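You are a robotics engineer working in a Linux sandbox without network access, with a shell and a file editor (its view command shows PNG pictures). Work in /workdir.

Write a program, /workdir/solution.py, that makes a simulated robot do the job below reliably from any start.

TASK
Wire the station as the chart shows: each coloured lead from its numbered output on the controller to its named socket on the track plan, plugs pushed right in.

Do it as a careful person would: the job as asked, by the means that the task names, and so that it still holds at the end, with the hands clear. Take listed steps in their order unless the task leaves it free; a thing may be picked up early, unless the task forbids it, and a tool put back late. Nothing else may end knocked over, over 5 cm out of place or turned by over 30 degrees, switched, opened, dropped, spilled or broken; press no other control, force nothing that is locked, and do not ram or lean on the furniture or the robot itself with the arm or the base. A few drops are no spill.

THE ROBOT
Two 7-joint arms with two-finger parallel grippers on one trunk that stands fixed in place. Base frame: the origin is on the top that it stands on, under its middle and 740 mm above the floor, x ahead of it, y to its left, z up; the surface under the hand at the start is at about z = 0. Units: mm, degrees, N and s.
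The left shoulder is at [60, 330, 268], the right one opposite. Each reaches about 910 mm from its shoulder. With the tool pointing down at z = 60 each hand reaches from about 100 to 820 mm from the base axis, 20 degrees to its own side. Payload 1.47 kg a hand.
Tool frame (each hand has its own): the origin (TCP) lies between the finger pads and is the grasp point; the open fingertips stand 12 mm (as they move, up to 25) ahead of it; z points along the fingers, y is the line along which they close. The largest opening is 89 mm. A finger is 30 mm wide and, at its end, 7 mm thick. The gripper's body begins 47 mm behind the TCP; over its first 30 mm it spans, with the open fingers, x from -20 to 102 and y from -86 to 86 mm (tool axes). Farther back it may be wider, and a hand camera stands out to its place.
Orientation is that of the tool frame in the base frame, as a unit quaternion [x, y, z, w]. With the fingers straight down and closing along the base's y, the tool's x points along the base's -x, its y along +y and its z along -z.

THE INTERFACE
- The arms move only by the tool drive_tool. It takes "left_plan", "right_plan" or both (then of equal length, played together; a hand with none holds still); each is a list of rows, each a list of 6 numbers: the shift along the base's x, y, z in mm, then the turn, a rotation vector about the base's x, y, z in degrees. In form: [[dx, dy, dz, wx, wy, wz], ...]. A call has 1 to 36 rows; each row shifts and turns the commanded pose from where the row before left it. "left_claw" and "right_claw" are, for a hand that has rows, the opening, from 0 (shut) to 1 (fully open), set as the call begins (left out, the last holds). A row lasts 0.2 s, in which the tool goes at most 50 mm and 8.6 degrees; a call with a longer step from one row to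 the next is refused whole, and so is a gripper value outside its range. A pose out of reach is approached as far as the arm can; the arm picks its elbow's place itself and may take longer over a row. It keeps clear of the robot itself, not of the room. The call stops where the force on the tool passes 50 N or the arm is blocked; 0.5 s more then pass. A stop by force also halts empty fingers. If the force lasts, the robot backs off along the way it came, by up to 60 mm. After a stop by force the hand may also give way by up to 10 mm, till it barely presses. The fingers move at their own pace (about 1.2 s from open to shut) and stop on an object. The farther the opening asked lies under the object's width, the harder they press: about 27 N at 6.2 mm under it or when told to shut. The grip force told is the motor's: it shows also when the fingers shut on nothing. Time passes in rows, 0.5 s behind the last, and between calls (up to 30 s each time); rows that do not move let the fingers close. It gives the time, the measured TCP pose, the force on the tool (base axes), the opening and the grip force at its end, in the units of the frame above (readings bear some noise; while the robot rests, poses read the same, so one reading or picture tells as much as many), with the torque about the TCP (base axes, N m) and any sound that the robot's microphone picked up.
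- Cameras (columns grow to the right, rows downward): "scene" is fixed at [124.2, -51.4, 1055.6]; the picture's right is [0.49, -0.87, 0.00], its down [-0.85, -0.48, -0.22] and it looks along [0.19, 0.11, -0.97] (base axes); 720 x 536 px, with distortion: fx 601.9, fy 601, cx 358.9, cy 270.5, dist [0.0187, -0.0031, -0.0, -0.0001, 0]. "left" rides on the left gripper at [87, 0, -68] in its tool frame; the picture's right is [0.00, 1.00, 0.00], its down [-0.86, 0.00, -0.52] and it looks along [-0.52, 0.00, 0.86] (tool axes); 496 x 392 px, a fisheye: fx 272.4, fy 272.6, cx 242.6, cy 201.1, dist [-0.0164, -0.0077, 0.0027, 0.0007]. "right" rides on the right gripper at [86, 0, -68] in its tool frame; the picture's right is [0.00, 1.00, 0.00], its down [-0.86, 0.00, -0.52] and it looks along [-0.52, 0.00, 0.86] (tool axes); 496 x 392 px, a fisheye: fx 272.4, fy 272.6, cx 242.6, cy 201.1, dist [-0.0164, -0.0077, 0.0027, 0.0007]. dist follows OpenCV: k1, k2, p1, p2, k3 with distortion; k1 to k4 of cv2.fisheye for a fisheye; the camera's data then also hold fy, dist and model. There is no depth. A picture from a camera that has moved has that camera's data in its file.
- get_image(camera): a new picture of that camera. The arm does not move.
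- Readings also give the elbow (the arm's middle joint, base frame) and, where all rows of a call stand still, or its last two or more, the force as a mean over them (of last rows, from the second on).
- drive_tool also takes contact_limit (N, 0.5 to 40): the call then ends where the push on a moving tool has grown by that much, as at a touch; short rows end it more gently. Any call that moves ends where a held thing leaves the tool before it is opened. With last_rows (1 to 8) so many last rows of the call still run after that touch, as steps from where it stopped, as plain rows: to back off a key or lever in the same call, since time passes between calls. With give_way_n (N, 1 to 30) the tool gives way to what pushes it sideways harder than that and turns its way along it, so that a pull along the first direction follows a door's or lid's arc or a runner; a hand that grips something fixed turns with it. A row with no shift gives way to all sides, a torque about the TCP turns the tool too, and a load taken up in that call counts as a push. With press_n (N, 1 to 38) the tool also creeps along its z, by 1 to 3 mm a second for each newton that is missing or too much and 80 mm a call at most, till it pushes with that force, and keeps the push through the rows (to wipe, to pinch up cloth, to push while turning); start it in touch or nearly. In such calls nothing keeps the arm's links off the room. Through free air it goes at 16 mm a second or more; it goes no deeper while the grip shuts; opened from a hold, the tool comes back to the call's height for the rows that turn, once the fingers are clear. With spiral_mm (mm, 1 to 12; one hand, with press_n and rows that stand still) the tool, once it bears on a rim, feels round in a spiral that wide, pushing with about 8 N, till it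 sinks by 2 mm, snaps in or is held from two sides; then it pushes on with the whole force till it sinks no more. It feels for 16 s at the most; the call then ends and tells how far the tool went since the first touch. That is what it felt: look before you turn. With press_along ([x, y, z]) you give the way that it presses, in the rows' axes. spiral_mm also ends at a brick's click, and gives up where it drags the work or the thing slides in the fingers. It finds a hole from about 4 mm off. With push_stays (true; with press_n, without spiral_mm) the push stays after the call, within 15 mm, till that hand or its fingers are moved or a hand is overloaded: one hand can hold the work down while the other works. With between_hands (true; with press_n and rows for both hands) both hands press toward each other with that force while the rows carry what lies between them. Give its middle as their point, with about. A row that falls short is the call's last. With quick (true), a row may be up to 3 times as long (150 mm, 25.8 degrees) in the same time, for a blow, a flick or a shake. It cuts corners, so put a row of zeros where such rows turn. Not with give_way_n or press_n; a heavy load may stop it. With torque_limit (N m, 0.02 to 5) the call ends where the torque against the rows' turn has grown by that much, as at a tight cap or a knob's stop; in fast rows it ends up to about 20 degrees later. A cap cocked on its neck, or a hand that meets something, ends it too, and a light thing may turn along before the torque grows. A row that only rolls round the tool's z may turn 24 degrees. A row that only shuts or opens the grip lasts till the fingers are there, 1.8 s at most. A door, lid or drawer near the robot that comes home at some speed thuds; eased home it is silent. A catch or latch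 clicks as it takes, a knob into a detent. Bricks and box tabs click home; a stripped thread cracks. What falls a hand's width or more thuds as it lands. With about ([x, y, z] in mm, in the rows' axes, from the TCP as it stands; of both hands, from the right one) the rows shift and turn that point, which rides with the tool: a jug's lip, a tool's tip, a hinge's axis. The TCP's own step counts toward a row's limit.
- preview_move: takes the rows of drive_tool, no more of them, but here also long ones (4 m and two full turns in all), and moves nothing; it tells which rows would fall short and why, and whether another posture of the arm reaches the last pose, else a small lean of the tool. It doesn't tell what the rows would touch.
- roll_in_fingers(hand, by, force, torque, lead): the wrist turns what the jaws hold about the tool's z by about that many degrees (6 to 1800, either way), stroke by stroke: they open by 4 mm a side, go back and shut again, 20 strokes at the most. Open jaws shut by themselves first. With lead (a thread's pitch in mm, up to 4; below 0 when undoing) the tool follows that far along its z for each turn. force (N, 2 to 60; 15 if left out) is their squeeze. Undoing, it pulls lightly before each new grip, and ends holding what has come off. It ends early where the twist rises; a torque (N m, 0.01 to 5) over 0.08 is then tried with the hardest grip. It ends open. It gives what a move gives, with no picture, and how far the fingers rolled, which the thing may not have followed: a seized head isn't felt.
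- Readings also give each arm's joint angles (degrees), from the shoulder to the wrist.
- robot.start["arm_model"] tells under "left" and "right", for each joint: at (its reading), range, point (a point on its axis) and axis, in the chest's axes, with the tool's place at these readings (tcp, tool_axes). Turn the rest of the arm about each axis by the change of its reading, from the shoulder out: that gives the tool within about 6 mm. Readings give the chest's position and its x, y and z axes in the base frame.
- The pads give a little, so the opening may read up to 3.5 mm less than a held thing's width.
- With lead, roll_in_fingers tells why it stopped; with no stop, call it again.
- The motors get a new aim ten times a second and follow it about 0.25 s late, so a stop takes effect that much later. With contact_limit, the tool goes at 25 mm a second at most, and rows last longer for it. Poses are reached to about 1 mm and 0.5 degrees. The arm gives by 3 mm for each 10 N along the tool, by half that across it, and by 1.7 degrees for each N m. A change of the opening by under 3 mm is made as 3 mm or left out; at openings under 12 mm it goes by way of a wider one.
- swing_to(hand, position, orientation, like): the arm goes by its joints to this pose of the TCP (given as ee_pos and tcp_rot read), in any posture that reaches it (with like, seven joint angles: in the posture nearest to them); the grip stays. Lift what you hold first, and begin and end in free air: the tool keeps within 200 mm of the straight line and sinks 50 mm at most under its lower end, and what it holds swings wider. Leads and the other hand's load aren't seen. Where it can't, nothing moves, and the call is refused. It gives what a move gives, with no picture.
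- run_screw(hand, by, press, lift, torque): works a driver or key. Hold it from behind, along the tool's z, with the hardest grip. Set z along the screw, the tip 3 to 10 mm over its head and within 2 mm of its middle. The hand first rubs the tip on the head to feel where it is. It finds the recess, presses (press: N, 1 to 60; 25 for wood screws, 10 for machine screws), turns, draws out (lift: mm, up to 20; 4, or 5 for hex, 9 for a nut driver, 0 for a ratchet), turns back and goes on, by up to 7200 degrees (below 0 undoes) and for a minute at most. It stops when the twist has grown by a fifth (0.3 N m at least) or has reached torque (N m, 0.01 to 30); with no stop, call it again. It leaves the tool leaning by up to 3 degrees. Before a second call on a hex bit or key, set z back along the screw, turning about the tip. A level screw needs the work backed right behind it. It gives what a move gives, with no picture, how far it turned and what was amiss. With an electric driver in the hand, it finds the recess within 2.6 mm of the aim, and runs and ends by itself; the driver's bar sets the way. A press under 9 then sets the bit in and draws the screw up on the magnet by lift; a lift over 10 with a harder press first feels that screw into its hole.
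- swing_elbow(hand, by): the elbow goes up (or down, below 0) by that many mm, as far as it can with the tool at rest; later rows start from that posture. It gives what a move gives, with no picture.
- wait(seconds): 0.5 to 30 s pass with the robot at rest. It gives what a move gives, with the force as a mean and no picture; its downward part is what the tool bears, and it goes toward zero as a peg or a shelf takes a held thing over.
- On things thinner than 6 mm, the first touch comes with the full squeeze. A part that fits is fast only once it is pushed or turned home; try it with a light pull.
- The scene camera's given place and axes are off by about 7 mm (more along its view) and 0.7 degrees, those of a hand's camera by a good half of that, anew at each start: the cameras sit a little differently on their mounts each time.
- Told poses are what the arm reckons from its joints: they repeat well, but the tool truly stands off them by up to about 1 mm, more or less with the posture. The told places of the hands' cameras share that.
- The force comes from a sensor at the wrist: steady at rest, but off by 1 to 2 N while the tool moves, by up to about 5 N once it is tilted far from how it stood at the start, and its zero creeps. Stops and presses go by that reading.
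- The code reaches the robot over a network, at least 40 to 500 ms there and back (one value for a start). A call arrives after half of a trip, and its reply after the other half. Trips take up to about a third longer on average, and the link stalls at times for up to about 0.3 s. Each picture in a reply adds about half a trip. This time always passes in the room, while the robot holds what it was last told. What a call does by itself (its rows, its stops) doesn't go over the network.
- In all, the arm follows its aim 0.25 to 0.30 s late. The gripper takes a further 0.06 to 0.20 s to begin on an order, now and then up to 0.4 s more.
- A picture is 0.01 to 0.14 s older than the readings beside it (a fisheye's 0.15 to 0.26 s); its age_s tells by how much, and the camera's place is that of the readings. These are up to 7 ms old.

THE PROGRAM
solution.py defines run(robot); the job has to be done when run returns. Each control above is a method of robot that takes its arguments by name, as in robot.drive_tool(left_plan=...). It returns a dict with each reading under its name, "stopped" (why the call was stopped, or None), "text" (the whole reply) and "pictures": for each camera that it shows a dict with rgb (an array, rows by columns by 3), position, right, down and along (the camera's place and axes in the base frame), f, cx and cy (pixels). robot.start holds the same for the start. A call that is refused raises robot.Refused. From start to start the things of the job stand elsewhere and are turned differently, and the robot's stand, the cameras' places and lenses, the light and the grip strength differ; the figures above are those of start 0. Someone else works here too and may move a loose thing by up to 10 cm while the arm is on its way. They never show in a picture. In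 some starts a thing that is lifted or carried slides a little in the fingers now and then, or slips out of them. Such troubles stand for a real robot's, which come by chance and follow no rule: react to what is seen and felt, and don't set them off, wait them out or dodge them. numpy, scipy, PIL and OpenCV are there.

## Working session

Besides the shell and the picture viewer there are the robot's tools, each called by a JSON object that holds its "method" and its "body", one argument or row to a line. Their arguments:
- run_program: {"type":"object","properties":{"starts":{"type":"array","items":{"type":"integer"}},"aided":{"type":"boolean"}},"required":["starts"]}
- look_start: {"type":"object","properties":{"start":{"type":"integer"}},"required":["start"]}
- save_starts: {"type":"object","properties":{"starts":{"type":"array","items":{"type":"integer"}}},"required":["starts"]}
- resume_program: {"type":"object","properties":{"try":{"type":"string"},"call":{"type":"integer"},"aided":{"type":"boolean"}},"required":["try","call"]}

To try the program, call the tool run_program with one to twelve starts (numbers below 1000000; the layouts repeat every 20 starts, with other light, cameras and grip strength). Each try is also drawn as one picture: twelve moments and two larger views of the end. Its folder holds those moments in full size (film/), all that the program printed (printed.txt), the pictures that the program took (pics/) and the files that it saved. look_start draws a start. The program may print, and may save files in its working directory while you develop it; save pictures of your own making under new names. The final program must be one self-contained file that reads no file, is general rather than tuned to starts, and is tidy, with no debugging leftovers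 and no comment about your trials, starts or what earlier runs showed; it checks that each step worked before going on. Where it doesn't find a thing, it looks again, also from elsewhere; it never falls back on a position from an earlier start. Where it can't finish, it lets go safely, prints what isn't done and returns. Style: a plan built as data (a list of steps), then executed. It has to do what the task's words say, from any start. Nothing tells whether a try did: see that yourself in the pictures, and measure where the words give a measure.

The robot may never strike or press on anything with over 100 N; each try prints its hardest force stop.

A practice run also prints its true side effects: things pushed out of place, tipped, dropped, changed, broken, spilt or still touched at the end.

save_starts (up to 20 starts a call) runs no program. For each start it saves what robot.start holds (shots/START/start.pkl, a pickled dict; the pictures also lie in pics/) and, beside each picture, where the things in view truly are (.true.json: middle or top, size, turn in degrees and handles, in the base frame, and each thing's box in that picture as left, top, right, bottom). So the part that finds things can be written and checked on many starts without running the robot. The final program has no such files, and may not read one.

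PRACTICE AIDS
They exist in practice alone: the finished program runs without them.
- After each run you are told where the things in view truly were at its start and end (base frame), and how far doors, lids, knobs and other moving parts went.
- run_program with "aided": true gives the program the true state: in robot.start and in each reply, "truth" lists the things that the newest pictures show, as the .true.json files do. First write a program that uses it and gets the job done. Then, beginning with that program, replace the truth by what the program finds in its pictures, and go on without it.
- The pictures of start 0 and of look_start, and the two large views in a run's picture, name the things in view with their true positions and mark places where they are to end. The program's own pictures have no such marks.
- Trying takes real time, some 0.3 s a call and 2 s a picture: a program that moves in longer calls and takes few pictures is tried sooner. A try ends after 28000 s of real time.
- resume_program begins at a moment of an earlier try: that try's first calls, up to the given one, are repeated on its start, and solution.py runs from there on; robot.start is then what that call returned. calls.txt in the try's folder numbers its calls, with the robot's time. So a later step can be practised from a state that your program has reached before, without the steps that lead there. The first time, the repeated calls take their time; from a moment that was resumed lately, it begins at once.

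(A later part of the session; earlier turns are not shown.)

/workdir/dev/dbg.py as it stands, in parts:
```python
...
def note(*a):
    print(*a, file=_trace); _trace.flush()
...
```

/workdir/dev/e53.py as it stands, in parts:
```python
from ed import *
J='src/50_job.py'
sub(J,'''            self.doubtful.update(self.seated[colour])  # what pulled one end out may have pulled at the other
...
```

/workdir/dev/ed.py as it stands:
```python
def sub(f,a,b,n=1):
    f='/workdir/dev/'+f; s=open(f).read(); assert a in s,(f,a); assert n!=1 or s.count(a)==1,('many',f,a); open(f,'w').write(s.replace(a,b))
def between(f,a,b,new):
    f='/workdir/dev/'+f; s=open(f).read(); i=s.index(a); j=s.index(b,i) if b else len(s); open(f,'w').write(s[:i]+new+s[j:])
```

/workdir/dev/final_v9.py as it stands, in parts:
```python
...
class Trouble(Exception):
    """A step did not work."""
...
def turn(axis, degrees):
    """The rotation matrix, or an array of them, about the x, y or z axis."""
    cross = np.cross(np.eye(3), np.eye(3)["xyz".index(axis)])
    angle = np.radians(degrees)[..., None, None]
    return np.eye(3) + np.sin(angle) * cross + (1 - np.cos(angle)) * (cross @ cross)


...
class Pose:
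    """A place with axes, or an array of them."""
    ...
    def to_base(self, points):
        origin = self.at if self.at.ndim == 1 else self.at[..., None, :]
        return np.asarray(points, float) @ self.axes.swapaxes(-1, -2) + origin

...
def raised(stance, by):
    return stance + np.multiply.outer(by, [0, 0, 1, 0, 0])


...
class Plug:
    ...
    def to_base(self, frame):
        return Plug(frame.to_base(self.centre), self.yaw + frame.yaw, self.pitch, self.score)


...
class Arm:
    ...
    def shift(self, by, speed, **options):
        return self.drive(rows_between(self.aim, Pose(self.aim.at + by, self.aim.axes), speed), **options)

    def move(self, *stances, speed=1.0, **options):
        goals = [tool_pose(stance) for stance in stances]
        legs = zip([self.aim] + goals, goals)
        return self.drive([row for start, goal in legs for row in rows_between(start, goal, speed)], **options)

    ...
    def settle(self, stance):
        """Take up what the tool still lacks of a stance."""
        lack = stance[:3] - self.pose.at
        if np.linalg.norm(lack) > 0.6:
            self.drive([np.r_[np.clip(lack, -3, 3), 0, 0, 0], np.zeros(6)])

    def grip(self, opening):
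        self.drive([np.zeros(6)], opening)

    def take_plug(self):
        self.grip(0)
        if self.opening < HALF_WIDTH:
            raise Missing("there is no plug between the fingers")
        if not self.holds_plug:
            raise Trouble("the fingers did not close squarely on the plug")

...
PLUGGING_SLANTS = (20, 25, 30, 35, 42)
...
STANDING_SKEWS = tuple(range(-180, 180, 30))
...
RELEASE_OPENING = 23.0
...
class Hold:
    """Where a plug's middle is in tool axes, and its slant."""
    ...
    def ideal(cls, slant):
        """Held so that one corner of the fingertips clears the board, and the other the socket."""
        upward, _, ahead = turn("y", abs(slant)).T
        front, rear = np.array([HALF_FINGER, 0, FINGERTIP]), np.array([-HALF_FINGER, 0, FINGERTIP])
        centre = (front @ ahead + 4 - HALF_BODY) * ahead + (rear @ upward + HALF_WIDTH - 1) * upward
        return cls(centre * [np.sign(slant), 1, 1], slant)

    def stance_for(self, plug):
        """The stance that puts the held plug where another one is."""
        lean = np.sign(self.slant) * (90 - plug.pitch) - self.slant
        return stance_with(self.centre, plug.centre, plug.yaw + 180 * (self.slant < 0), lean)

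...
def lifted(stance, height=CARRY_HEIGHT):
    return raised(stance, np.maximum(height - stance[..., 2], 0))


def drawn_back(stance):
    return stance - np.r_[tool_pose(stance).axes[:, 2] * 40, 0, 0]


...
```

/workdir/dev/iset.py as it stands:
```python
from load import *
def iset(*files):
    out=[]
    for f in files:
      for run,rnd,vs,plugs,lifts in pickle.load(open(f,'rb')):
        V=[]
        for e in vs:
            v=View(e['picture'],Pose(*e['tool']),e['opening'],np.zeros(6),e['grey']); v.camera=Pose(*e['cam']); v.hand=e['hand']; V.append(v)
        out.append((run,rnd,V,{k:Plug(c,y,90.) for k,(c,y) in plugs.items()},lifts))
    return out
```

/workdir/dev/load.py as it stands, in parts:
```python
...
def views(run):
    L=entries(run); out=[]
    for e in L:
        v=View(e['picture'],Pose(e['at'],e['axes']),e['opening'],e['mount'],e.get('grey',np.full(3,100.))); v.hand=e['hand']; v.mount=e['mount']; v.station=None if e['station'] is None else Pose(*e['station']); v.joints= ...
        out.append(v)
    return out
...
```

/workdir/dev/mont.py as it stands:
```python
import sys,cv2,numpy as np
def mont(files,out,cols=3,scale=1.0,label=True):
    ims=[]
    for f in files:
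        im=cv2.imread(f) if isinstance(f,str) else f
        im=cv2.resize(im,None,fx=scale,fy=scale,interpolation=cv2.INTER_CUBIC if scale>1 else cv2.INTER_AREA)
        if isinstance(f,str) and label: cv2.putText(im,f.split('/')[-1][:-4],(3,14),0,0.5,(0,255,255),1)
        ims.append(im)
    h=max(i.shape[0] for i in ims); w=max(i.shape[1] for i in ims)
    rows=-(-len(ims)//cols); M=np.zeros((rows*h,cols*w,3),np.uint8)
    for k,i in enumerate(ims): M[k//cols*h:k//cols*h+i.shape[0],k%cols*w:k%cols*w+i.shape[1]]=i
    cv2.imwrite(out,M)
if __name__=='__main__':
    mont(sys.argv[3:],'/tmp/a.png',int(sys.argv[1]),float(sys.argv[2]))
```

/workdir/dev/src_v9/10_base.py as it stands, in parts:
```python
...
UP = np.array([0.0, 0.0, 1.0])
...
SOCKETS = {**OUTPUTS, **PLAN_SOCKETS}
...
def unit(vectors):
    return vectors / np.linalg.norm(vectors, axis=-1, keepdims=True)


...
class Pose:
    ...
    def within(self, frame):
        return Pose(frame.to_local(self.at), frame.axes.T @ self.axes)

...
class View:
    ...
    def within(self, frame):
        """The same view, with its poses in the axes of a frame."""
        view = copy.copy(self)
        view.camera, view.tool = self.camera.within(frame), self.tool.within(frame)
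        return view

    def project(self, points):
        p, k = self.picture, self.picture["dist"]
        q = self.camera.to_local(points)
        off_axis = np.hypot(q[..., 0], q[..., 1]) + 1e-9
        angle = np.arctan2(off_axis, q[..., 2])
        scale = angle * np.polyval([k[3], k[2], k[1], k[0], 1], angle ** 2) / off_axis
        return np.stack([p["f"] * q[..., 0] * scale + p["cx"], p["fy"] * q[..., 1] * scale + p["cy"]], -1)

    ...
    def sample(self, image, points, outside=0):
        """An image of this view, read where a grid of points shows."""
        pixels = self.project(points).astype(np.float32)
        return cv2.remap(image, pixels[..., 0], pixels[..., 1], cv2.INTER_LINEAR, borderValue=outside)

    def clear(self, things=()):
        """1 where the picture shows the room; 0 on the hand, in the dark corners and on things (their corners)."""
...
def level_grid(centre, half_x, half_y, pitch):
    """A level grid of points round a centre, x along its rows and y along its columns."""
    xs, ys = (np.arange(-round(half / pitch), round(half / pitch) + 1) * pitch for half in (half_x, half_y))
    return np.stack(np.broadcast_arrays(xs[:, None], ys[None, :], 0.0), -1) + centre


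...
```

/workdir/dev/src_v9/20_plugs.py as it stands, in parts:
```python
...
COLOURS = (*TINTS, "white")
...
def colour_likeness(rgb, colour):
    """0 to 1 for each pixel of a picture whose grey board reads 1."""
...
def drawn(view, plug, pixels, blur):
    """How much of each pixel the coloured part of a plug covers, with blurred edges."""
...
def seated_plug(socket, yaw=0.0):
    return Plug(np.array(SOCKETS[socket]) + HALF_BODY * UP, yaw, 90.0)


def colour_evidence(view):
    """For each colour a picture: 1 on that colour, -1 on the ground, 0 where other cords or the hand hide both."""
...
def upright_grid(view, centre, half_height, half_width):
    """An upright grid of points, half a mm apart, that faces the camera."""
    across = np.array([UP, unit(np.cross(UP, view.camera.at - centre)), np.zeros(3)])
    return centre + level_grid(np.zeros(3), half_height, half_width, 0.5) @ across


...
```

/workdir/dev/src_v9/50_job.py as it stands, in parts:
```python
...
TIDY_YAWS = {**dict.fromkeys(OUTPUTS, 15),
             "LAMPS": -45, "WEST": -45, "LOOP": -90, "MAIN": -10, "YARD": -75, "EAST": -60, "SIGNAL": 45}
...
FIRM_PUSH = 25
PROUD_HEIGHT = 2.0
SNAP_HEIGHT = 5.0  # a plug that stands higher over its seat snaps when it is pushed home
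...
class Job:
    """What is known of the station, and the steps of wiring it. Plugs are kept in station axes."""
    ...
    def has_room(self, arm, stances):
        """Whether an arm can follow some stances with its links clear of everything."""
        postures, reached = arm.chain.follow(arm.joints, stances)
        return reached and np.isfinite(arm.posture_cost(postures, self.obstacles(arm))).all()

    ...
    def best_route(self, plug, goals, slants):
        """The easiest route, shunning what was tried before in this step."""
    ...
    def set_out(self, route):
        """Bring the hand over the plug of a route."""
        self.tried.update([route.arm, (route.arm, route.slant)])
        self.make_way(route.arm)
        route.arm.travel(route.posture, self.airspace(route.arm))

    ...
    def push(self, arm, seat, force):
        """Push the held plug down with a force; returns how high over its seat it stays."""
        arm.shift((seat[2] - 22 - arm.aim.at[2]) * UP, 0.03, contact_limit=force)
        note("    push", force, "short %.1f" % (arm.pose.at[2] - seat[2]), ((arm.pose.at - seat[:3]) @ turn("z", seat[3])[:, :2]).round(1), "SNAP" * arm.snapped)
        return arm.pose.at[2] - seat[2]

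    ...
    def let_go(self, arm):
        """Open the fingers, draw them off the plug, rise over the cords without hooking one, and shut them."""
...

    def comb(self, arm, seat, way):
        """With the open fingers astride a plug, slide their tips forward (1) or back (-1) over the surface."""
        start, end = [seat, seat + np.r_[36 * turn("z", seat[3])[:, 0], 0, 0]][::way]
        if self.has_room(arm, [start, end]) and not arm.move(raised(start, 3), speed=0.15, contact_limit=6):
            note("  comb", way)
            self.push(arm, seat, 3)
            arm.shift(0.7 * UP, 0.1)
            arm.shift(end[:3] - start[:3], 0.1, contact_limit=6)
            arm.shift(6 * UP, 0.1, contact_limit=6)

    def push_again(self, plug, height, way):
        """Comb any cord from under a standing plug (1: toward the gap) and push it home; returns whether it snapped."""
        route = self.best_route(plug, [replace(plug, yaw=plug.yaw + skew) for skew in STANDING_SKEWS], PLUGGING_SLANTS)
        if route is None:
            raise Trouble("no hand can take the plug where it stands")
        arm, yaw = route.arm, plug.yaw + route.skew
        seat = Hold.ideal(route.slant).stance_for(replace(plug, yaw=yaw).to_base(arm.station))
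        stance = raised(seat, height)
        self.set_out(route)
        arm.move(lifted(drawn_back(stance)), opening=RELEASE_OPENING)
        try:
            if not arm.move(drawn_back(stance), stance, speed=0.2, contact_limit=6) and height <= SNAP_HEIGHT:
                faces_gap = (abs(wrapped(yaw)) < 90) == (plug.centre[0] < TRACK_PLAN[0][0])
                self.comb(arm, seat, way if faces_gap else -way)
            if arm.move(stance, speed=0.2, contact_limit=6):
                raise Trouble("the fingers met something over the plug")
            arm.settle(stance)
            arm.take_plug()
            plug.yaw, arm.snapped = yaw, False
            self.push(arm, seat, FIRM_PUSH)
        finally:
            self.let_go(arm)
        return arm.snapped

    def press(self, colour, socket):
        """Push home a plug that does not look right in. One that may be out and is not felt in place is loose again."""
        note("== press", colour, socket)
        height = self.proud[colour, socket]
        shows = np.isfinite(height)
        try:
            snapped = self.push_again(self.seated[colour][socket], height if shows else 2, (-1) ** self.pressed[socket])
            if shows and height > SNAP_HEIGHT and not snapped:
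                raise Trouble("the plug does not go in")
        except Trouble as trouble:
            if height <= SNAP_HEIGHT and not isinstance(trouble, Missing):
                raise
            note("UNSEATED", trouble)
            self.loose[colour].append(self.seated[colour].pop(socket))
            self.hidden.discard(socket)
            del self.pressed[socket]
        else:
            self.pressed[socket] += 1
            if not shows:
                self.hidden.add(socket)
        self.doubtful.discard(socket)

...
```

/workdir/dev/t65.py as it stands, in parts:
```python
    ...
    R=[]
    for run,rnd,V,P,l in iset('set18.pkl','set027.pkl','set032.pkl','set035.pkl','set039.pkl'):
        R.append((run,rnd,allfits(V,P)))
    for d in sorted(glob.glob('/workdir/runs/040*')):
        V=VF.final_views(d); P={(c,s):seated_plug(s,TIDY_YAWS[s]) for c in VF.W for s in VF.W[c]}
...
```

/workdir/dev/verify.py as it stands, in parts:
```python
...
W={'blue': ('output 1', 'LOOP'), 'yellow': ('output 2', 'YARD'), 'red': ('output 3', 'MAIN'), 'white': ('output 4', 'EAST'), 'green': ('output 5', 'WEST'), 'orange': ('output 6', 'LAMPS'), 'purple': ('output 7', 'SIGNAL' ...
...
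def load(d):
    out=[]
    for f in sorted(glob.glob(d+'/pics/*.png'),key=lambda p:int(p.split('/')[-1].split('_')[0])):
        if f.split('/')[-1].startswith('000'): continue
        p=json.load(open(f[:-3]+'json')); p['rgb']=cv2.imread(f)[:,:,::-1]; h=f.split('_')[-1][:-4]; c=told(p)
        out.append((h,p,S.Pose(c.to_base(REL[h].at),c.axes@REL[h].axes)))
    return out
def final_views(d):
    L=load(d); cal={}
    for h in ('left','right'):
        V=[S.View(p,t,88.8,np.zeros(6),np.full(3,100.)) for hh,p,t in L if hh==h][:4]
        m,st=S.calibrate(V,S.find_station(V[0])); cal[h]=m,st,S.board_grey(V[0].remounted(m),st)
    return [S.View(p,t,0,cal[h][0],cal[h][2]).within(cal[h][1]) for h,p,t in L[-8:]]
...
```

View /tmp/a.png

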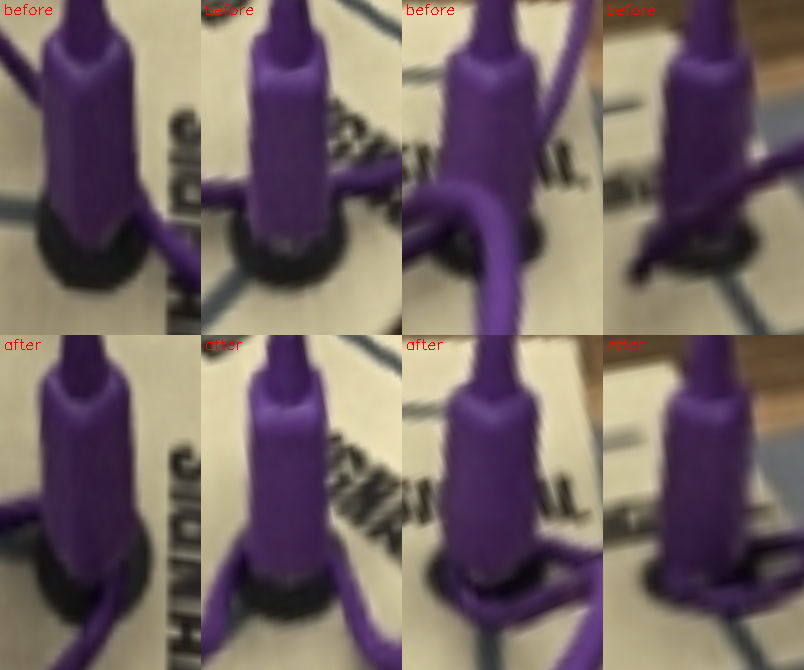

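```bash
cd /workdir/runs; for r in 018_start70 018_start78; do echo $r; awk '/^== orange output 6/{f=1;next} /^== /{f=0} f' $r/trace.txt | grep -E "push|hop" | head -8; done; echo; grep -c "^== press" 0{27,32,35,39}*/trace.txt | grep -v ":0"; echo; for r in 032_start123 035_start140 039_start207 039_start187; do echo $r; awk '/^== press/{f=1;print;next} /^== |seated/{f=0} f' $r/trace.txt | grep -E "^==|push|comb|TROUBLE" | head -12; done
```

```text
018_start70
  hop (0, 0)
    push 3.5 short 8.0 [ 0.7 -0.2] 
    push 9 short 4.7 [0.8 0.1] 
    push 16 short 1.3 [0.2 0.3] SNAP
    push 25 short -0.3 [-2.   0.7] SNAP
018_start78
  hop (0, 0)
    push 3.5 short 9.5 [-0.3  0.4] 
    push 9 short 5.8 [-0.2  0.7] 
    push 16 short 3.4 [-0.3  0.7] SNAP
    push 25 short 1.5 [-1.7  1.1] SNAP

027_start87/trace.txt:1
032_start114/trace.txt:1
032_start123/trace.txt:5
035_start140/trace.txt:1
035_start142/trace.txt:1
035_start147/trace.txt:2
039_start187/trace.txt:1
039_start207/trace.txt:1

032_start123
== press green WEST
  comb -1
    push 3 short -0.9 [35.8 -0.2] SNAP
== press green output 5
  comb 1
    push 3 short -3.7 [ 0.  -0.2] SNAP
TROUBLE the fingers did not close on the plug
== press green output 5
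  comb 1
    push 3 short -4.1 [-0.7  0.3] SNAP
TROUBLE the fingers did not close on the plug
== press green output 5
035_start140
== press purple SIGNAL
  comb -1
    push 3 short -3.5 [36.   0.4] SNAP
    push 25 short 2.0 [-0.1 -0.4] 
039_start207
== press orange output 6
    push 25 short -2.4 [-2.5 -0.8] 
039_start187
== press red output 3
  comb 1
    push 3 short -4.1 [0.1 0.4] SNAP
    push 25 short 1.9 [0.2 0.8] 
```

```bash
cd /workdir/dev; python3 - <<'E'
import sys; sys.argv=['x']
from verify import *
from mont import mont
d='/workdir/runs/040_start194'
ims=[cv2.resize(cv2.imread(d+'/pics/414_right.png')[120:330,120:380],None,fx=3,fy=3,interpolation=cv2.INTER_CUBIC)]
mont(ims,'/tmp/a.png',1,1.0)
E
sed -n '372,400p' ../runs/040_start194/calls.txt | tr '\n' ';'
```

```text
372 755.8 s swing_to;373 757.4 s swing_to;374 758.6 s wait;375 758.8 s get_image;376 760.3 s swing_to;377 761.5 s wait;378 761.6 s get_image;379 764.7 s swing_to;380 766.0 s drive_tool;381 767.1 s wait;382 767.3 s get_image;383 768.9 s drive_tool;384 770.8 s drive_tool;385 771.9 s drive_tool;386 774.7 s drive_tool;387 776.1 s drive_tool;388 776.3 s preview_move;389 795.0 s drive_tool;390 796.2 s wait;391 796.4 s get_image;392 799.5 s drive_tool;393 800.5 s drive_tool;394 802.4 s drive_tool;395 804.5 s drive_tool;396 807.3 s drive_tool;397 809.6 s drive_tool;398 810.7 s drive_tool;399 813.0 s drive_tool;400 815.3 s drive_tool;
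```

View /tmp/a.png

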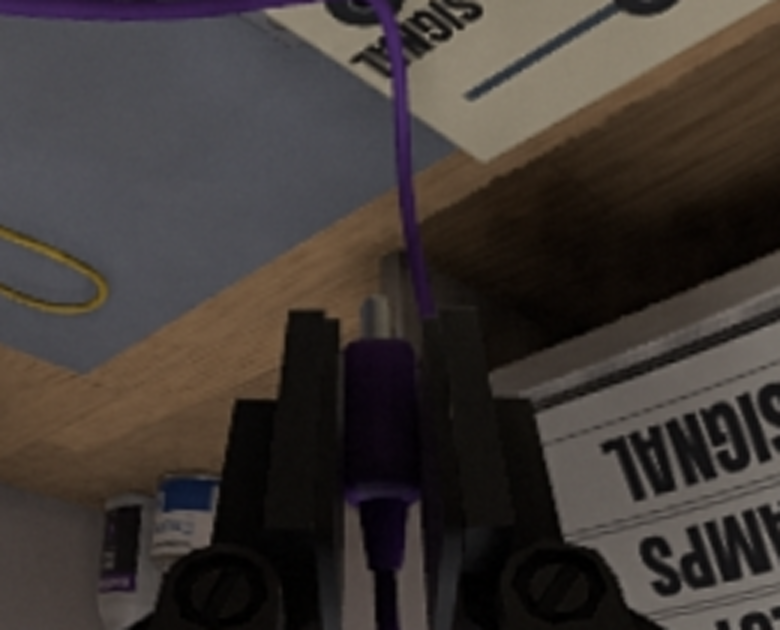

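```bash
cd /workdir/dev; cat > t68.py <<'E'
# cache rectified patches of every plug in every inspection view
from iset import *
import verify as VF
def patches(views, plugs):
    out=[]
    for view in views:
        ev = colour_evidence(view); d={}
        for key, plug in plugs.items():
            if np.linalg.norm(view.camera.at - plug.centre) < 330 and unit(view.camera.at - plug.centre)[2] < 0.8:
                g=upright_grid(view, plug.centre + 4 * UP, 35, 16)
                grid = upright_grid(view, plug.centre, 25, 12)
                shape = np.float32(drawn(view, plug, view.project(grid).reshape(-1, 2), 0.1).reshape(grid.shape[:2]))
                d[key]=dict(ev=view.sample(ev[key[0]], g).astype(np.float16), rgb=np.clip(view.sample(view.rgb,g)*100,0,255).astype(np.uint8), shape=shape.astype(np.float16), cam=view.camera.at-plug.centre, yaw=plug.yaw)
        out.append(d)
    return out
R=[]
for run,rnd,V,P,l in iset('set18.pkl','set027.pkl','set032.pkl','set035.pkl','set039.pkl'):
    if rnd<2: R.append((run,rnd,patches(V,P)))
P={(c,s):seated_plug(s,TIDY_YAWS[s]) for c in VF.W for s in VF.W[c]}; P['purple','SIGNAL'].yaw=45
for d in sorted(glob.glob('/workdir/runs/040*')):
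    R.append((d.split('/')[-1],9,patches(VF.final_views(d),P)))
pickle.dump(R,open('patches.pkl','wb')); print(len(R))
E
time python3 t68.py
cat > t69.py <<'E'
import pickle,numpy as np,collections,cv2
from mont import mont
R=pickle.load(open('patches.pkl','rb'))
ims=[]
for run,rnd,F in R:
    if run in('040_start194','039_start164'):
        for d in F:
            p=d.get(('purple','SIGNAL'))
            if p:
                e=np.float32(p['ev']); sh=np.zeros_like(e); sh[12:12+101,8:8+49]=p['shape']
                a=np.clip(p['rgb']*1.1,0,255).astype(np.uint8)[:,:,::-1]; b=np.dstack([(e+1)*127,(e+1)*127,(e+1)*64+sh*120]).astype(np.uint8)
                ims.append(cv2.resize(np.hstack([a,b])[::-1].copy(),None,fx=2.2,fy=2.2)); print(run,p['cam'].round(0),p['yaw'])
mont(ims,'/tmp/a.png',4,1.0)
E
python3 t69.py
```

```text
84
039_start164 [-247.  169.  139.] 44.556796890141435
039_start164 [   9. -131.  140.] 44.556796890141435
039_start164 [-118. -111.  139.] 44.556796890141435
039_start164 [-226.    8.  140.] 44.556796890141435
039_start164 [-245.   94.  139.] 44.556796890141435
040_start194 [-241.  178.  137.] 45
040_start194 [  12. -127.  142.] 45
040_start194 [-115. -108.  142.] 45
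040_start194 [-222.    9.  142.] 45
040_start194 [-241.   93.  142.] 45
real	3m29.:00s
user	3m27.586s
sys	0m3.487s
```

View /tmp/a.png

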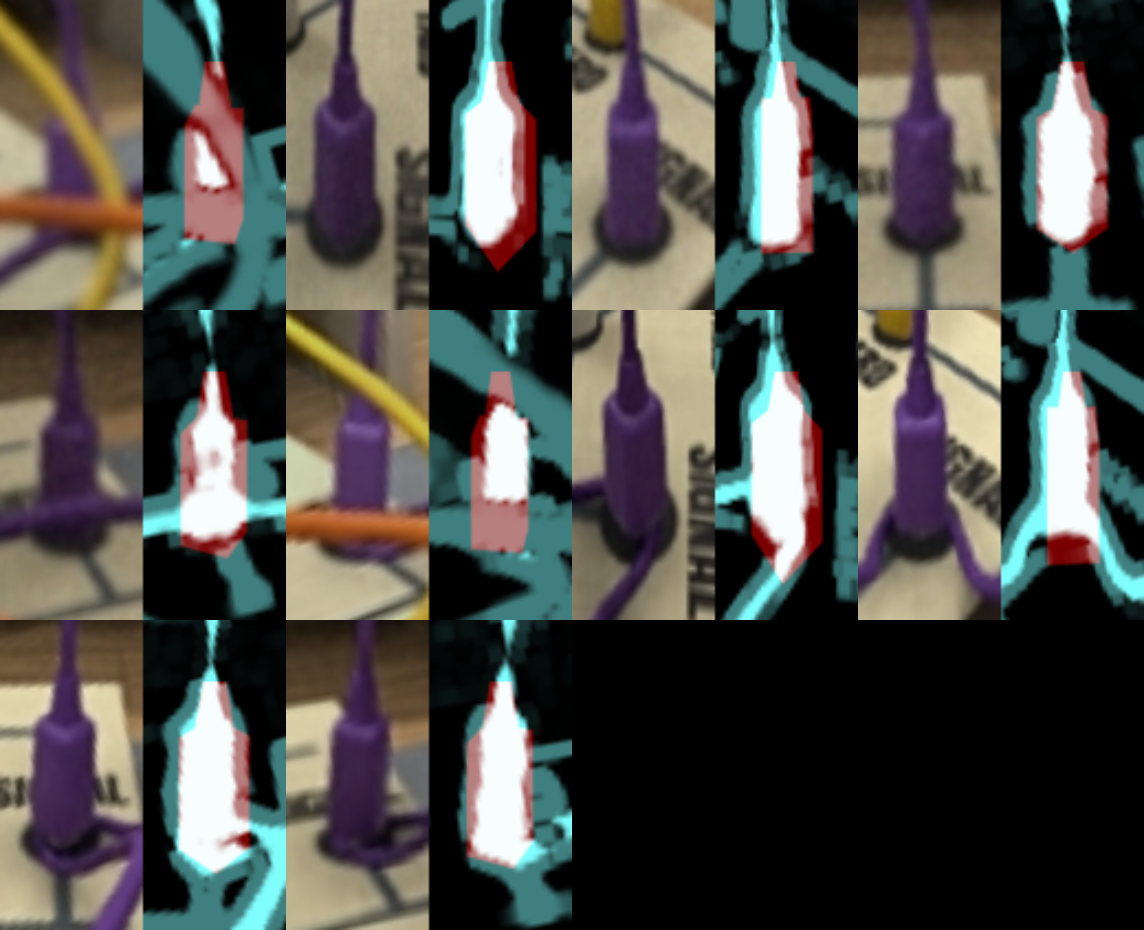

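```bash
cd /workdir/runs; for r in 018_start70 018_start78; do echo $r; awk '/^== orange output 6/{f=1;next} /^== /{f=0} f' $r/trace.txt | grep -A12 "hop" | grep -v "push" | cut -c1-125 | sed -n 2,9p; done; for r in 039_start164 ; do for k in "orange output 6" "purple SIGNAL"; do echo $r $k; awk -v k="== $k" '$0==k{f=1;next} /^== /{f=0} f' $r/trace.txt | grep -A12 "hop" | grep -v "push" | cut -c1-125 | sed -n 2,9p; done; done
cd ../dev; python3 - <<'E'
import pickle,collections,numpy as np
R=pickle.load(open('pushes.pkl','rb'))
D=collections.defaultdict(list)
for run,c,P,h,insp in R:
    if len(P)>=2 and P[-2][2]: D[P[-2][0]].append((round(P[-2][1]-P[-1][1],1),run,c,insp))
for f,v in D.items():
    print(f,len(v),sorted(collections.Counter((np.round(np.array([x[0] for x in v])*2)/2).tolist()).items()))
E
```

```text
018_start70
   .535 t1089 r n=28 {'contact_limit': 3.5} at 226.2 -106.2 89.4 err 0.3 -2.2 30.0/0.4 F 1.1 -0.8 1.1 op 11.9 J [81, -9, -1, 
   .536 t1091 r n=22 {'contact_limit': 9} at 226.4 -106.0 86.1 err 0.2 0.2 26.7/0.3 F 1.3 -1.5 1.1 op 11.9 J [81, -8, -1, 157
   .537 t1094 r n=20 {'contact_limit': 16} at 226.0 -105.5 82.7 err -0.4 0.5 23.3/0.3 F 0.7 -1.5 3.3 op 11.9 J [81, -7, 0, 15
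   .538 t1096 r n=17 {'contact_limit': 25} at 224.3 -104.1 81.1 err -1.7 1.4 21.7/0.7 F -2.0 0.9 0.1 op 11.9 J [81, -7, 0, 15
   .539 t1098 r n=1  at 225.5 -105.8 80.9 err 1.2 -1.7 -0.2/0.0 F 1.1 -0.8 -0.3 op 23.1 J [80, -8, 0, 158, -48, 58, -33] 
   .540 t1100 r n=5 {'contact_limit': 6} at 202.4 -92.7 110.7 err 1.3 -2.1 -0.1/0.0 F 1.1 -0.9 -0.1 op 23.1 J [83, -11, 3, 15
   .541 t1103 r n=5 {'contact_limit': 6} at 202.4 -92.7 154.9 err 1.3 -2.1 -0.1/0.0 F 1.0 -0.8 -0.2 op 23.1 J [84, -18, 4, 15
   .543 r look #106
018_start78
   .535 t1014 r n=27 {'contact_limit': 3.5} at 226.7 -106.2 89.8 err -0.8 0.0 31.5/0.2 F -0.2 -0.4 1.3 op 12.0 J [78, -14, 2,
   .536 t1015 r n=23 {'contact_limit': 9} at 226.9 -106.0 86.1 err 0.2 0.2 27.8/0.4 F -0.3 -0.5 1.2 op 12.0 J [78, -13, 3, 16
   .537 t1018 r n=21 {'contact_limit': 16} at 226.8 -106.0 83.7 err -0.1 0.0 25.4/0.3 F -0.2 -1.5 3.5 op 12.0 J [78, -12, 3, 
   .538 t1020 r n=19 {'contact_limit': 25} at 225.6 -105.1 81.8 err -1.2 0.9 23.5/0.5 F -3.4 -1.8 6.8 op 12.0 J [77, -11, 4, 
   .539 t1022 r n=1  at 225.6 -105.2 81.8 err 0.0 -0.1 0.0/0.2 F -0.7 -0.3 0.1 op 23.1 J [77, -12, 4, 162, -54, 54, -36] 
   .540 t1024 r n=5 {'contact_limit': 6} at 200.9 -96.8 109.7 err 0.6 -1.4 -1.5/0.9 F -0.5 -0.2 0.0 op 23.1 J [81, -17, 6, 16
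   .541 t1027 r n=5 {'contact_limit': 6} at 201.0 -96.7 153.1 err 0.7 -1.3 -1.9/1.0 F -0.3 0.0 0.0 op 23.1 J [82, -25, 7, 159
   .543 r look #104
039_start164 orange output 6
   .503 t1270 r n=27 {'contact_limit': 3.5} at 254.4 -114.6 91.2 err -1.0 0.4 32.6/0.2 F 0.3 -0.1 0.4 op 12.0 J [67, -12, 7, 
   .504 t1272 r n=24 {'contact_limit': 9} at 254.6 -114.7 88.9 err 0.2 -0.1 30.3/0.1 F -0.1 0.3 -0.8 op 12.0 J [66, -12, 7, 1
   .505 t1274 r n=22 {'contact_limit': 16} at 254.5 -114.5 84.2 err -0.1 0.2 25.6/0.3 F 0.0 1.7 -6.6 op 12.0 J [66, -10, 8, 1
   .506 t1278 r n=19 {'contact_limit': 25} at 253.8 -114.2 82.1 err -0.7 0.3 23.5/0.6 F -2.7 -0.5 -0.6 op 12.0 J [66, -10, 8,
   .507 t1279 r n=1  at 254.5 -115.4 81.4 err 0.7 -1.2 -0.7/0.8 F 0.6 0.3 -0.1 op 22.8 J [66, -10, 8, 161, -53, 53, -38] 
   .508 t1282 r n=5 {'contact_limit': 6} at 230.0 -103.5 111.3 err 0.3 -1.5 -0.3/0.8 F 0.6 0.0 -0.2 op 22.8 J [70, -15, 11, 1
   .509 t1284 r n=5 {'contact_limit': 6} at 230.4 -103.5 155.0 err 0.7 -1.5 -0.0/0.8 F 0.4 0.2 -0.1 op 22.8 J [71, -23, 11, 1
   .510 t1292 r n=21 {'contact_limit': 4} at 230.5 -103.9 249.9 err 0.8 -1.9 -0.1/0.5 F 0.2 0.6 0.0 op 22.8 J [75, -41, -18, 
039_start164 purple SIGNAL
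   .302 t729 l n=28 {'contact_limit': 3.5} at 401.4 -182.1 81.3 err -0.0 0.3 31.9/0.3 F -0.2 0.5 0.9 op 12.0 J [85, 51, -30, 
   .303 t732 l n=24 {'contact_limit': 9} at 401.2 -182.4 79.1 err -0.2 -0.3 29.7/0.4 F -0.2 0.6 2.4 op 12.0 J [85, 52, -29, 7
   .304 t735 l n=22 {'contact_limit': 16} at 401.4 -182.5 72.0 err 0.2 -0.1 22.6/0.3 F 0.3 0.8 1.9 op 12.0 J [85, 52, -29, 74
   .305 t738 l n=17 {'contact_limit': 25} at 401.6 -182.5 72.2 err 0.2 0.0 22.8/0.6 F -0.5 1.5 1.9 op 12.0 J [84, 52, -28, 74
   .306 t740 l n=1  at 401.5 -182.4 72.1 err -0.1 0.1 -0.1/0.4 F 0.3 0.7 0.8 op 23.2 J [84, 52, -28, 75, -6, 69, -65] 
   .307 t742 l n=5 {'contact_limit': 6} at 387.6 -197.1 106.0 err -0.6 0.5 -0.8/0.5 F 0.6 1.0 0.7 op 23.2 J [85, 51, -28, 70,
   .308 t746 l n=6 {'contact_limit': 6} at 388.1 -197.3 154.7 err -0.1 0.3 -0.3/0.5 F 0.5 0.3 0.8 op 23.2 J [85, 48, -28, 66,
   .309 t752 l n=17 {'contact_limit': 4} at 388.0 -197.3 249.1 err -0.2 0.3 -0.9/0.3 F 0.6 0.4 0.4 op 23.2 J [72, 32, -20, 72
16.0 654 [(0.0, 422), (0.5, 83), (1.0, 48), (1.5, 37), (2.0, 49), (2.5, 6), (3.0, 1), (3.5, 3), (4.0, 3), (4.5, 2)]
25.0 27 [(0.0, 25), (0.5, 2)]
```

```bash
cd /workdir/dev; cat > t70.py <<'E'
from iset import *
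import verify as VF
A=np.radians(np.arange(0,360,15)); RS=(5,7,9,11,13)
RING=np.array([[(r*np.cos(a),r*np.sin(a),2) for a in A] for r in RS])
def rings(views, plugs):
    out={k:[] for k in plugs}
    for view in views:
        lk={c:colour_likeness(view.rgb,c) for c in COLOURS}; clear=view.clear()
        for key, plug in plugs.items():
            g=RING+SOCKETS[key[1]]
            out[key].append((view.camera.at-plug.centre,view.sample(clear,g),np.array([view.sample(lk[c],g) for c in COLOURS])))
    return out
R=[]
for run,rnd,V,P,l in iset('set18.pkl','set027.pkl','set032.pkl','set035.pkl','set039.pkl'):
    if rnd<1: R.append((run,rnd,rings(V,P)))
P={(c,s):seated_plug(s,TIDY_YAWS[s]) for c in VF.W for s in VF.W[c]}
for d in sorted(glob.glob('/workdir/runs/040*')):
    R.append((d.split('/')[-1],9,rings(VF.final_views(d),P)))
pickle.dump(R,open('rings.pkl','wb')); print(len(R))
E
python3 t70.py
cat > t71.py <<'E'
import pickle,numpy as np,collections
R=pickle.load(open('rings.pkl','rb')); C=("red","orange","yellow","green","blue","purple","white")
out=[]
for run,rnd,D in R:
    for key,L in D.items():
        L=[x for x in L if np.linalg.norm(x[0])<330 and x[1].min()>0.9]
        if len(L)<3: continue
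        lk=np.array([x[2] for x in L])   # view colour r a
        best=(0,None)
        for i,c in enumerate(C[:6]):
            own=lk[:,i]; oth=np.delete(lk[:,:6],i,1).max(1)
            ev=own-(1-own)*(1-oth)
            m=(ev.mean(0)+np.sort(ev,0)[0])/2
            s=m[2:4].max() if c==key[0] else m[1:3].max()
            best=max(best,(s,c),key=lambda x:x[0])
        out.append((best[0],run,key,best[1]))
out.sort(key=lambda x:-x[0]); print(len(R),len(out))
print([(t,sum(x[0]>t for x in out),sum(x[0]>t and x[3]==x[2][0] for x in out)) for t in (0.1,0.2,0.3,0.4,0.5,0.6,0.7,0.8)])
for i,x in enumerate(out):
    if (x[1],x[2][1]) in (('040_start194','SIGNAL'),('018_start70','output 6'),('018_start78','output 6')): print('**',i,x)
print(collections.Counter((x[2][1],x[3]) for x in out if x[0]>0.3).most_common())
pickle.dump(out,open('out71.pkl','wb'))
E
python3 t71.py
```

```text
72
72 1007
[(0.1, np.int64(106), np.int64(82)), (0.2, np.int64(71), np.int64(66)), (0.3, np.int64(49), np.int64(48)), (0.4, np.int64(35), np.int64(35)), (0.5, np.int64(28), np.int64(28)), (0.6, np.int64(23), np.int64(23)), (0.7, np.int64(18), np.int64(18)), (0.8, np.int64(15), np.int64(15))]
** 47 (np.float32(0.3215232), '018_start78', ('orange', 'output 6'), 'orange')
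** 50 (np.float32(0.26922145), '018_start70', ('orange', 'output 6'), 'red')
** 947 (0, '040_start194', ('purple', 'SIGNAL'), None)
[(('YARD', 'yellow'), 29), (('LAMPS', 'orange'), 13), (('SIGNAL', 'purple'), 3), (('output 7', 'purple'), 2), (('output 6', 'red'), 1), (('output 6', 'orange'), 1)]
```

```bash
cd /workdir/dev; diff -r src src_v9 && cat > e54.py <<'E'
from ed import *
J='src/50_job.py'
between(J,'''    def comb(self, arm, seat, way):''','''    def press(self, colour, socket):''','''    def comb(self, arm, seat, way):
        """Open the fingers astride a plug and slide their tips forward (1) or back (-1) over the surface."""
        arm.grip(RELEASE_OPENING)
        start, end = [seat, seat + np.r_[36 * turn("z", seat[3])[:, 0], 0, 0]][::way]
        if self.has_room(arm, [start, end]) and not arm.move(raised(start, 3), speed=0.15, contact_limit=6):
            note("  comb", way)
            self.push(arm, seat, 3)
            arm.shift(0.7 * UP, 0.1)
            arm.shift(end[:3] - start[:3], 0.1, contact_limit=6)
            arm.shift(6 * UP, 0.1, contact_limit=6)

    def take_and_push(self, arm, seat, height):
        """Take a plug that stands at a height over its seat, and push it down."""
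        stance = raised(seat, height)
        if arm.move(stance, speed=0.2, contact_limit=6):
            raise Trouble("the fingers met something over the plug")
        arm.settle(stance)
        arm.take_plug()
        self.push(arm, seat, FIRM_PUSH)

    def push_again(self, plug, height):
        """Push a standing plug home, and once more after combing each way for a cord that may lie under it."""
        route = self.best_route(plug, [replace(plug, yaw=plug.yaw + skew) for skew in STANDING_SKEWS], PLUGGING_SLANTS)
        if route is None:
            raise Trouble("no hand can take the plug where it stands")
        arm, yaw = route.arm, plug.yaw + route.skew
        seat = Hold.ideal(route.slant).stance_for(replace(plug, yaw=yaw).to_base(arm.station))
        back = drawn_back(raised(seat, height))
        self.set_out(route)
        arm.move(lifted(back), opening=RELEASE_OPENING)
        try:
            arm.move(back, speed=0.2, contact_limit=6)
            arm.snapped = False
            self.take_and_push(arm, seat, height)
            plug.yaw = yaw
            if height > SNAP_HEIGHT and not arm.snapped:
                raise Trouble("the plug does not go in")
            for way in (1, -1):
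                with suppress(Trouble):
                    self.comb(arm, seat, way)
                    self.take_and_push(arm, seat, PROUD_HEIGHT)
        finally:
            self.let_go(arm)

''')
sub(J,'''            snapped = self.push_again(self.seated[colour][socket], height if shows else 2, (-1) ** self.pressed[socket])
            if shows and height > SNAP_HEIGHT and not snapped:
                raise Trouble("the plug does not go in")
''','''            self.push_again(self.seated[colour][socket], height if shows else PROUD_HEIGHT)
''')
E
python3 e54.py; sed -n '/def press(/,/# ---- the plans/p' src/50_job.py
python3 - <<'E'
import pickle
c=pickle.load(open('cal194.pkl','rb'))
cal={h:(m.round(4).tolist(),g.round(2).tolist(),at.round(3).tolist(),float(y)) for h,(m,(at,y),g) in c.items()}
open('h_194.py','w').write(f'''
def _prep(self):
    for arm in self.arms:
        m, g, at, yaw = {cal}[arm.hand]
        arm.mount, arm.grey, arm.station = np.array(m), np.array(g), Pose(np.array(at), turn("z", yaw))
    self.doubt = (0,)
    self.wiring = {{"blue": ("output 1", "LOOP"), "yellow": ("output 2", "YARD"), "red": ("output 3", "MAIN"),"white": ("output 4", "EAST"), "green": ("output 5", "WEST"), "orange": ("output 6", "LAMPS"),"purple": ("output 7", "SIGNAL")}}
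    for c, ss in self.wiring.items():
        for s in ss: self.seated[c][s] = seated_plug(s, TIDY_YAWS[s])
    self.seated["purple"]["SIGNAL"].yaw = -45
    self.proud = {{("purple", "SIGNAL"): 2.5}}
    return []
Job.preparation = _prep
''')
E
./build.sh h_194.py
```

```text
    def press(self, colour, socket):
        """Push home a plug that does not look right in. One that may be out and is not felt in place is loose again."""
        note("== press", colour, socket)
        height = self.proud[colour, socket]
        shows = np.isfinite(height)
        try:
            self.push_again(self.seated[colour][socket], height if shows else PROUD_HEIGHT)
        except Trouble as trouble:
            if height <= SNAP_HEIGHT and not isinstance(trouble, Missing):
                raise
            note("UNSEATED", trouble)
            self.loose[colour].append(self.seated[colour].pop(socket))
            self.hidden.discard(socket)
            del self.pressed[socket]
        else:
            self.pressed[socket] += 1
            if not shows:
                self.hidden.add(socket)
        self.doubtful.discard(socket)

    # ---- the plans
1607 ../solution.py
```

{"method": "resume_program", "body": {
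  "try": "040_start194",
  "call": 630
}}

```text
start 194: the program ran to its end; ended at 1412 s after 73 calls; force stops 0; side effects: none; picture: runs/041_start194/film.png
truly, at the start (base frame, mm): red lead middle [288.0, -250.0, 14.0]; red plug middle [178.0, -233.0, 18.0], turned 90.0 degrees; red plug middle [178.0, -266.0, 18.0], turned 90.0 degrees; blue lead middle [288.0, 227.0, 14.0]; blue plug middle [178.0, 244.0, 18.0], turned 90.0 degrees; blue plug middle [178.0, 211.0, 18.0], turned 90.0 degrees; yellow lead middle [289.0, -390.0, 14.0]; yellow plug middle [178.0, -373.0, 18.0], turned 90.0 degrees; yellow plug middle [178.0, -406.0, 18.0], turned 90.0 degrees; green lead middle [288.0, 160.0, 14.0]; green plug middle [178.0, 177.0, 18.0], turned 90.0 degrees; green plug middle [178.0, 144.0, 18.0], turned 90.0 degrees; white lead middle [288.0, 294.0, 14.0]; white plug middle [178.0, 311.0, 18.0], turned 90.0 degrees; white plug middle [178.0, 278.0, 18.0], turned 90.0 degrees; purple lead middle [289.0, -320.0, 14.0]
truly, at the end (base frame, mm): red lead middle [244.0, -74.0, 64.0]; red plug middle [297.0, -45.0, 51.0], turned 79.0 degrees; red plug middle [184.0, -3.0, 61.0], turned 135.0 degrees; blue lead middle [295.0, 21.0, 71.0]; blue plug middle [337.0, -40.0, 51.0], turned -16.0 degrees; blue plug middle [184.0, 81.0, 61.0], turned 75.0 degrees; yellow lead middle [253.0, -82.0, 95.0]; yellow plug middle [365.0, -130.0, 51.0], turned 14.0 degrees; yellow plug middle [184.0, 39.0, 61.0], turned 75.0 degrees; green lead middle [250.0, 5.0, 67.0]; green plug middle [184.0, -87.0, 61.0], turned 1.0 degrees; green plug middle [297.0, 40.0, 51.0], turned 44.0 degrees; white lead middle [282.0, -60.0, 85.0]; white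 plug middle [297.0, -130.0, 52.0], turned 30.0 degrees; white plug middle [184.0, -45.0, 61.0], turned 104.0 degrees; purple lead middle [298.0, -186.0, 76.0]
The station is wired.
cpu 3 t 1412 calls 73
```

```bash
cd /workdir/dev; grep -v swing ../runs/041_start194/trace.txt | grep -v look | cut -c1-140; cat > zoomd.py <<'E'
# python3 zoomd.py SOCKET run... : last inspection of debug runs
from load import *
def zooms(V,sock,label,n=4,px=0.15):
    p=seated_plug(sock); ims=[]
    for v in sorted(V,key=lambda v:np.linalg.norm(v.camera.at-p.centre))[:n]:
        ax=np.array([-UP,unit(np.cross(UP,v.camera.at-p.centre)),np.zeros(3)])
        im=np.clip(v.sample(v.rgb,level_grid(np.zeros(3),25,15,px)@ax+p.centre)*110,0,255).astype(np.uint8)[:,:,::-1].copy(); cv2.putText(im,label,(3,14),0,0.5,(0,0,255),1)
        ims.append(im)
    return ims
ims=[]
for r in sys.argv[2:]: ims+=zooms([v.within(v.station) for v in views(r)[-8:]],sys.argv[1],r)
mont(ims,'/tmp/a.png',4 if len(ims)<=12 else 8,1.0)
E
python3 zoomd.py SIGNAL 041_start194
```

```text
== press purple SIGNAL
l 0.12 s20 k90 | l 0.12 s25 k90 | l 0.13 s30 k90 | r 1.09 s20 k90
   .5 t1302 l n=1  at 301.5 -201.8 155.1 err 0.1 -0.4 0.1/0.2 F 0.6 -0.1 0.9 op 22.9 J [63, 34, 13, 83, -25, 75, -52] 
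   .6 t1304 l n=5 {'contact_limit': 6} at 301.3 -201.5 111.1 err -0.1 -0.1 0.3/0.2 F 0.5 -0.1 0.8 op 22.9 J [63, 36, 12, 86, -26, 70, -50] 
   .7 t1307 l n=5 {'contact_limit': 6} at 311.5 -191.6 73.5 err 0.4 0.2 0.3/0.2 F 0.5 -0.1 0.8 op 22.9 J [62, 38, 12, 90, -28, 65, -49] 
   .8 t1308 l n=1  at 311.2 -191.5 73.5 err 0.1 0.3 0.3/0.2 F 0.2 0.4 1.2 op 12.1 J [62, 38, 12, 90, -28, 65, -49] 
   .9 t1312 l n=18 {'contact_limit': 25} at 310.8 -192.9 71.7 err -0.3 -1.1 23.0/0.6 F 0.0 1.6 3.4 op 12.1 J [62, 39, 12, 89, -28, 65, -48] 
    push 25 short 1.0 [-1.  -0.6] 
   .10 t1313 l n=1  at 310.9 -192.7 70.5 err 0.1 0.2 -1.2/0.6 F 0.7 0.0 0.9 op 23.1 J [62, 39, 12, 89, -28, 65, -48] 
   .11 t1314 l n=1 {'contact_limit': 6} at 311.5 -191.4 72.9 err 0.4 0.4 -0.8/0.6 F 0.7 0.0 0.7 op 23.1 J [61, 38, 12, 90, -28, 64, -49] 
  comb 1
   .12 t1316 l n=19 {'contact_limit': 3} at 311.1 -191.2 66.5 err 0.0 0.6 17.8/0.5 F 0.4 0.2 1.7 op 23.1 J [61, 38, 12, 90, -28, 64, -49] st
    push 3 short -4.2 [0.4 0.4] 
   .13 t1316 l n=1  at 311.0 -191.1 67.4 err -0.1 0.1 0.2/0.1 F 0.7 0.0 1.1 op 23.1 J [61, 38, 12, 90, -28, 64, -49] 
   .14 t1319 l n=8 {'contact_limit': 6} at 329.4 -173.4 69.4 err -7.2 -7.6 2.2/0.4 F 1.2 -1.0 2.9 op 23.1 J [59, 36, 12, 94, -28, 62, -51] s
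   .15 t1320 l n=2 {'contact_limit': 6} at 328.3 -173.6 73.1 err -1.1 -0.2 -2.3/0.2 F 0.6 0.0 0.7 op 23.1 J [59, 36, 12, 94, -28, 62, -51] 
   .16 t1322 l n=3 {'contact_limit': 6} at 310.1 -192.2 70.2 err -1.0 -0.4 -2.5/0.2 F 0.7 0.0 0.8 op 23.1 J [61, 38, 12, 90, -28, 65, -49] 
   .17 t1323 l n=2  at 311.4 -191.8 73.1 err -0.7 -0.5 -2.1/0.2 F 0.6 0.0 0.8 op 23.1 J [61, 38, 12, 90, -28, 65, -49] 
   .18 t1324 l n=1  at 311.2 -191.8 73.1 err -0.9 -0.5 -2.1/0.2 F 0.4 0.3 1.2 op 12.1 J [61, 38, 12, 90, -28, 65, -49] 
   .19 t1328 l n=20 {'contact_limit': 25} at 311.3 -192.8 72.0 err -0.8 -1.5 23.3/0.4 F 0.5 0.0 3.2 op 12.3 J [61, 39, 12, 89, -28, 66, -48]
    push 25 short 1.3 [-0.6 -0.9] 
   .20 t1329 l n=1  at 311.5 -191.4 71.1 err 0.2 1.4 -0.9/0.2 F 0.7 0.0 0.8 op 23.1 J [61, 39, 12, 89, -28, 65, -48] 
   .21 t1331 l n=6 {'contact_limit': 6} at 336.9 -165.2 73.2 err 0.3 1.1 -0.5/0.3 F 0.7 -0.2 0.9 op 23.1 J [58, 35, 12, 95, -29, 62, -51] 
  comb -1
   .22 t1333 l n=19 {'contact_limit': 3} at 336.3 -165.7 66.3 err -0.3 0.6 17.6/0.3 F 0.6 0.5 1.6 op 23.1 J [58, 36, 12, 95, -29, 62, -51] s
    push 3 short -4.4 [36.3  0.6] 
   .23 t1334 l n=1  at 336.2 -165.8 67.3 err -0.1 -0.1 0.3/0.0 F 0.6 0.0 0.8 op 23.1 J [58, 36, 12, 95, -29, 62, -51] 
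   .24 t1336 l n=8 {'contact_limit': 6} at 320.2 -180.7 67.7 err 9.4 10.4 0.7/0.3 F 0.6 -0.3 0.8 op 23.1 J [60, 38, 12, 92, -29, 64, -49] st
   .25 t1337 l n=2 {'contact_limit': 6} at 321.4 -180.0 73.5 err 1.2 0.7 -0.2/0.1 F 0.8 0.0 0.6 op 23.1 J [60, 37, 12, 92, -29, 64, -50] 
   .26 t1338 l n=2 {'contact_limit': 6} at 311.5 -191.2 72.3 err 0.4 0.6 -0.4/0.2 F 0.8 0.1 0.7 op 23.1 J [61, 38, 13, 89, -28, 66, -49] 
   .27 t1340 l n=2  at 312.5 -191.8 72.3 err 1.8 0.5 -0.8/0.2 F 0.8 0.2 0.8 op 23.1 J [61, 39, 13, 89, -28, 66, -49] 
   .28 t1341 l n=1  at 312.4 -191.7 72.1 err 1.7 0.6 -1.0/0.4 F 0.3 0.0 0.9 op 12.1 J [60, 38, 13, 90, -28, 65, -49] 
   .29 t1344 l n=18 {'contact_limit': 25} at 311.6 -192.3 70.3 err 0.9 0.0 21.6/0.4 F -0.4 1.0 1.4 op 12.1 J [61, 39, 13, 89, -28, 66, -49] 
    push 25 short -0.4 [-0.  -0.8] 
   .30 t1345 l n=1  at 311.7 -192.3 70.3 err 0.1 0.0 0.0/0.2 F 0.5 0.0 0.8 op 23.1 J [61, 39, 13, 89, -28, 66, -49] 
   .31 t1348 l n=5 {'contact_limit': 6} at 301.9 -201.4 107.6 err 0.0 0.6 -0.3/0.2 F 0.5 -0.1 0.4 op 23.1 J [62, 37, 14, 86, -27, 71, -50] 
   .32 t1350 l n=6 {'contact_limit': 6} at 302.3 -201.1 155.3 err 0.4 0.9 0.3/0.2 F 0.5 0.0 0.8 op 23.1 J [61, 34, 15, 83, -26, 76, -52] 
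   .33 t1356 l n=14 {'contact_limit': 4} at 301.7 -201.4 250.1 err -0.2 0.6 0.1/0.6 F 0.5 -0.1 0.6 op 23.1 J [48, 23, 22, 86, -9, 73, -64] 
   .34 t1358 l n=1  at 301.7 -201.4 249.8 err -0.2 0.6 -0.2/0.5 F 0.6 -0.2 0.8 op 0.0 J [48, 23, 22, 86, -9, 73, -64] 
  let go at 250 opening 0 
  fits {'output 3': '0.56/1.00', 'MAIN': '0.37/0.61', 'output 6': '0.54/0.98', 'LAMPS': '0.65/1.00', 'output 2': '0.57/1.00', 'YARD': '0.52/
  seated? {'output 3': 0.0, 'MAIN': -2.0, 'output 6': 0.5, 'LAMPS': 1.0, 'output 2': 0.5, 'YARD': -0.5, 'output 5': 0.0, 'WEST': 0.0, 'outpu
```

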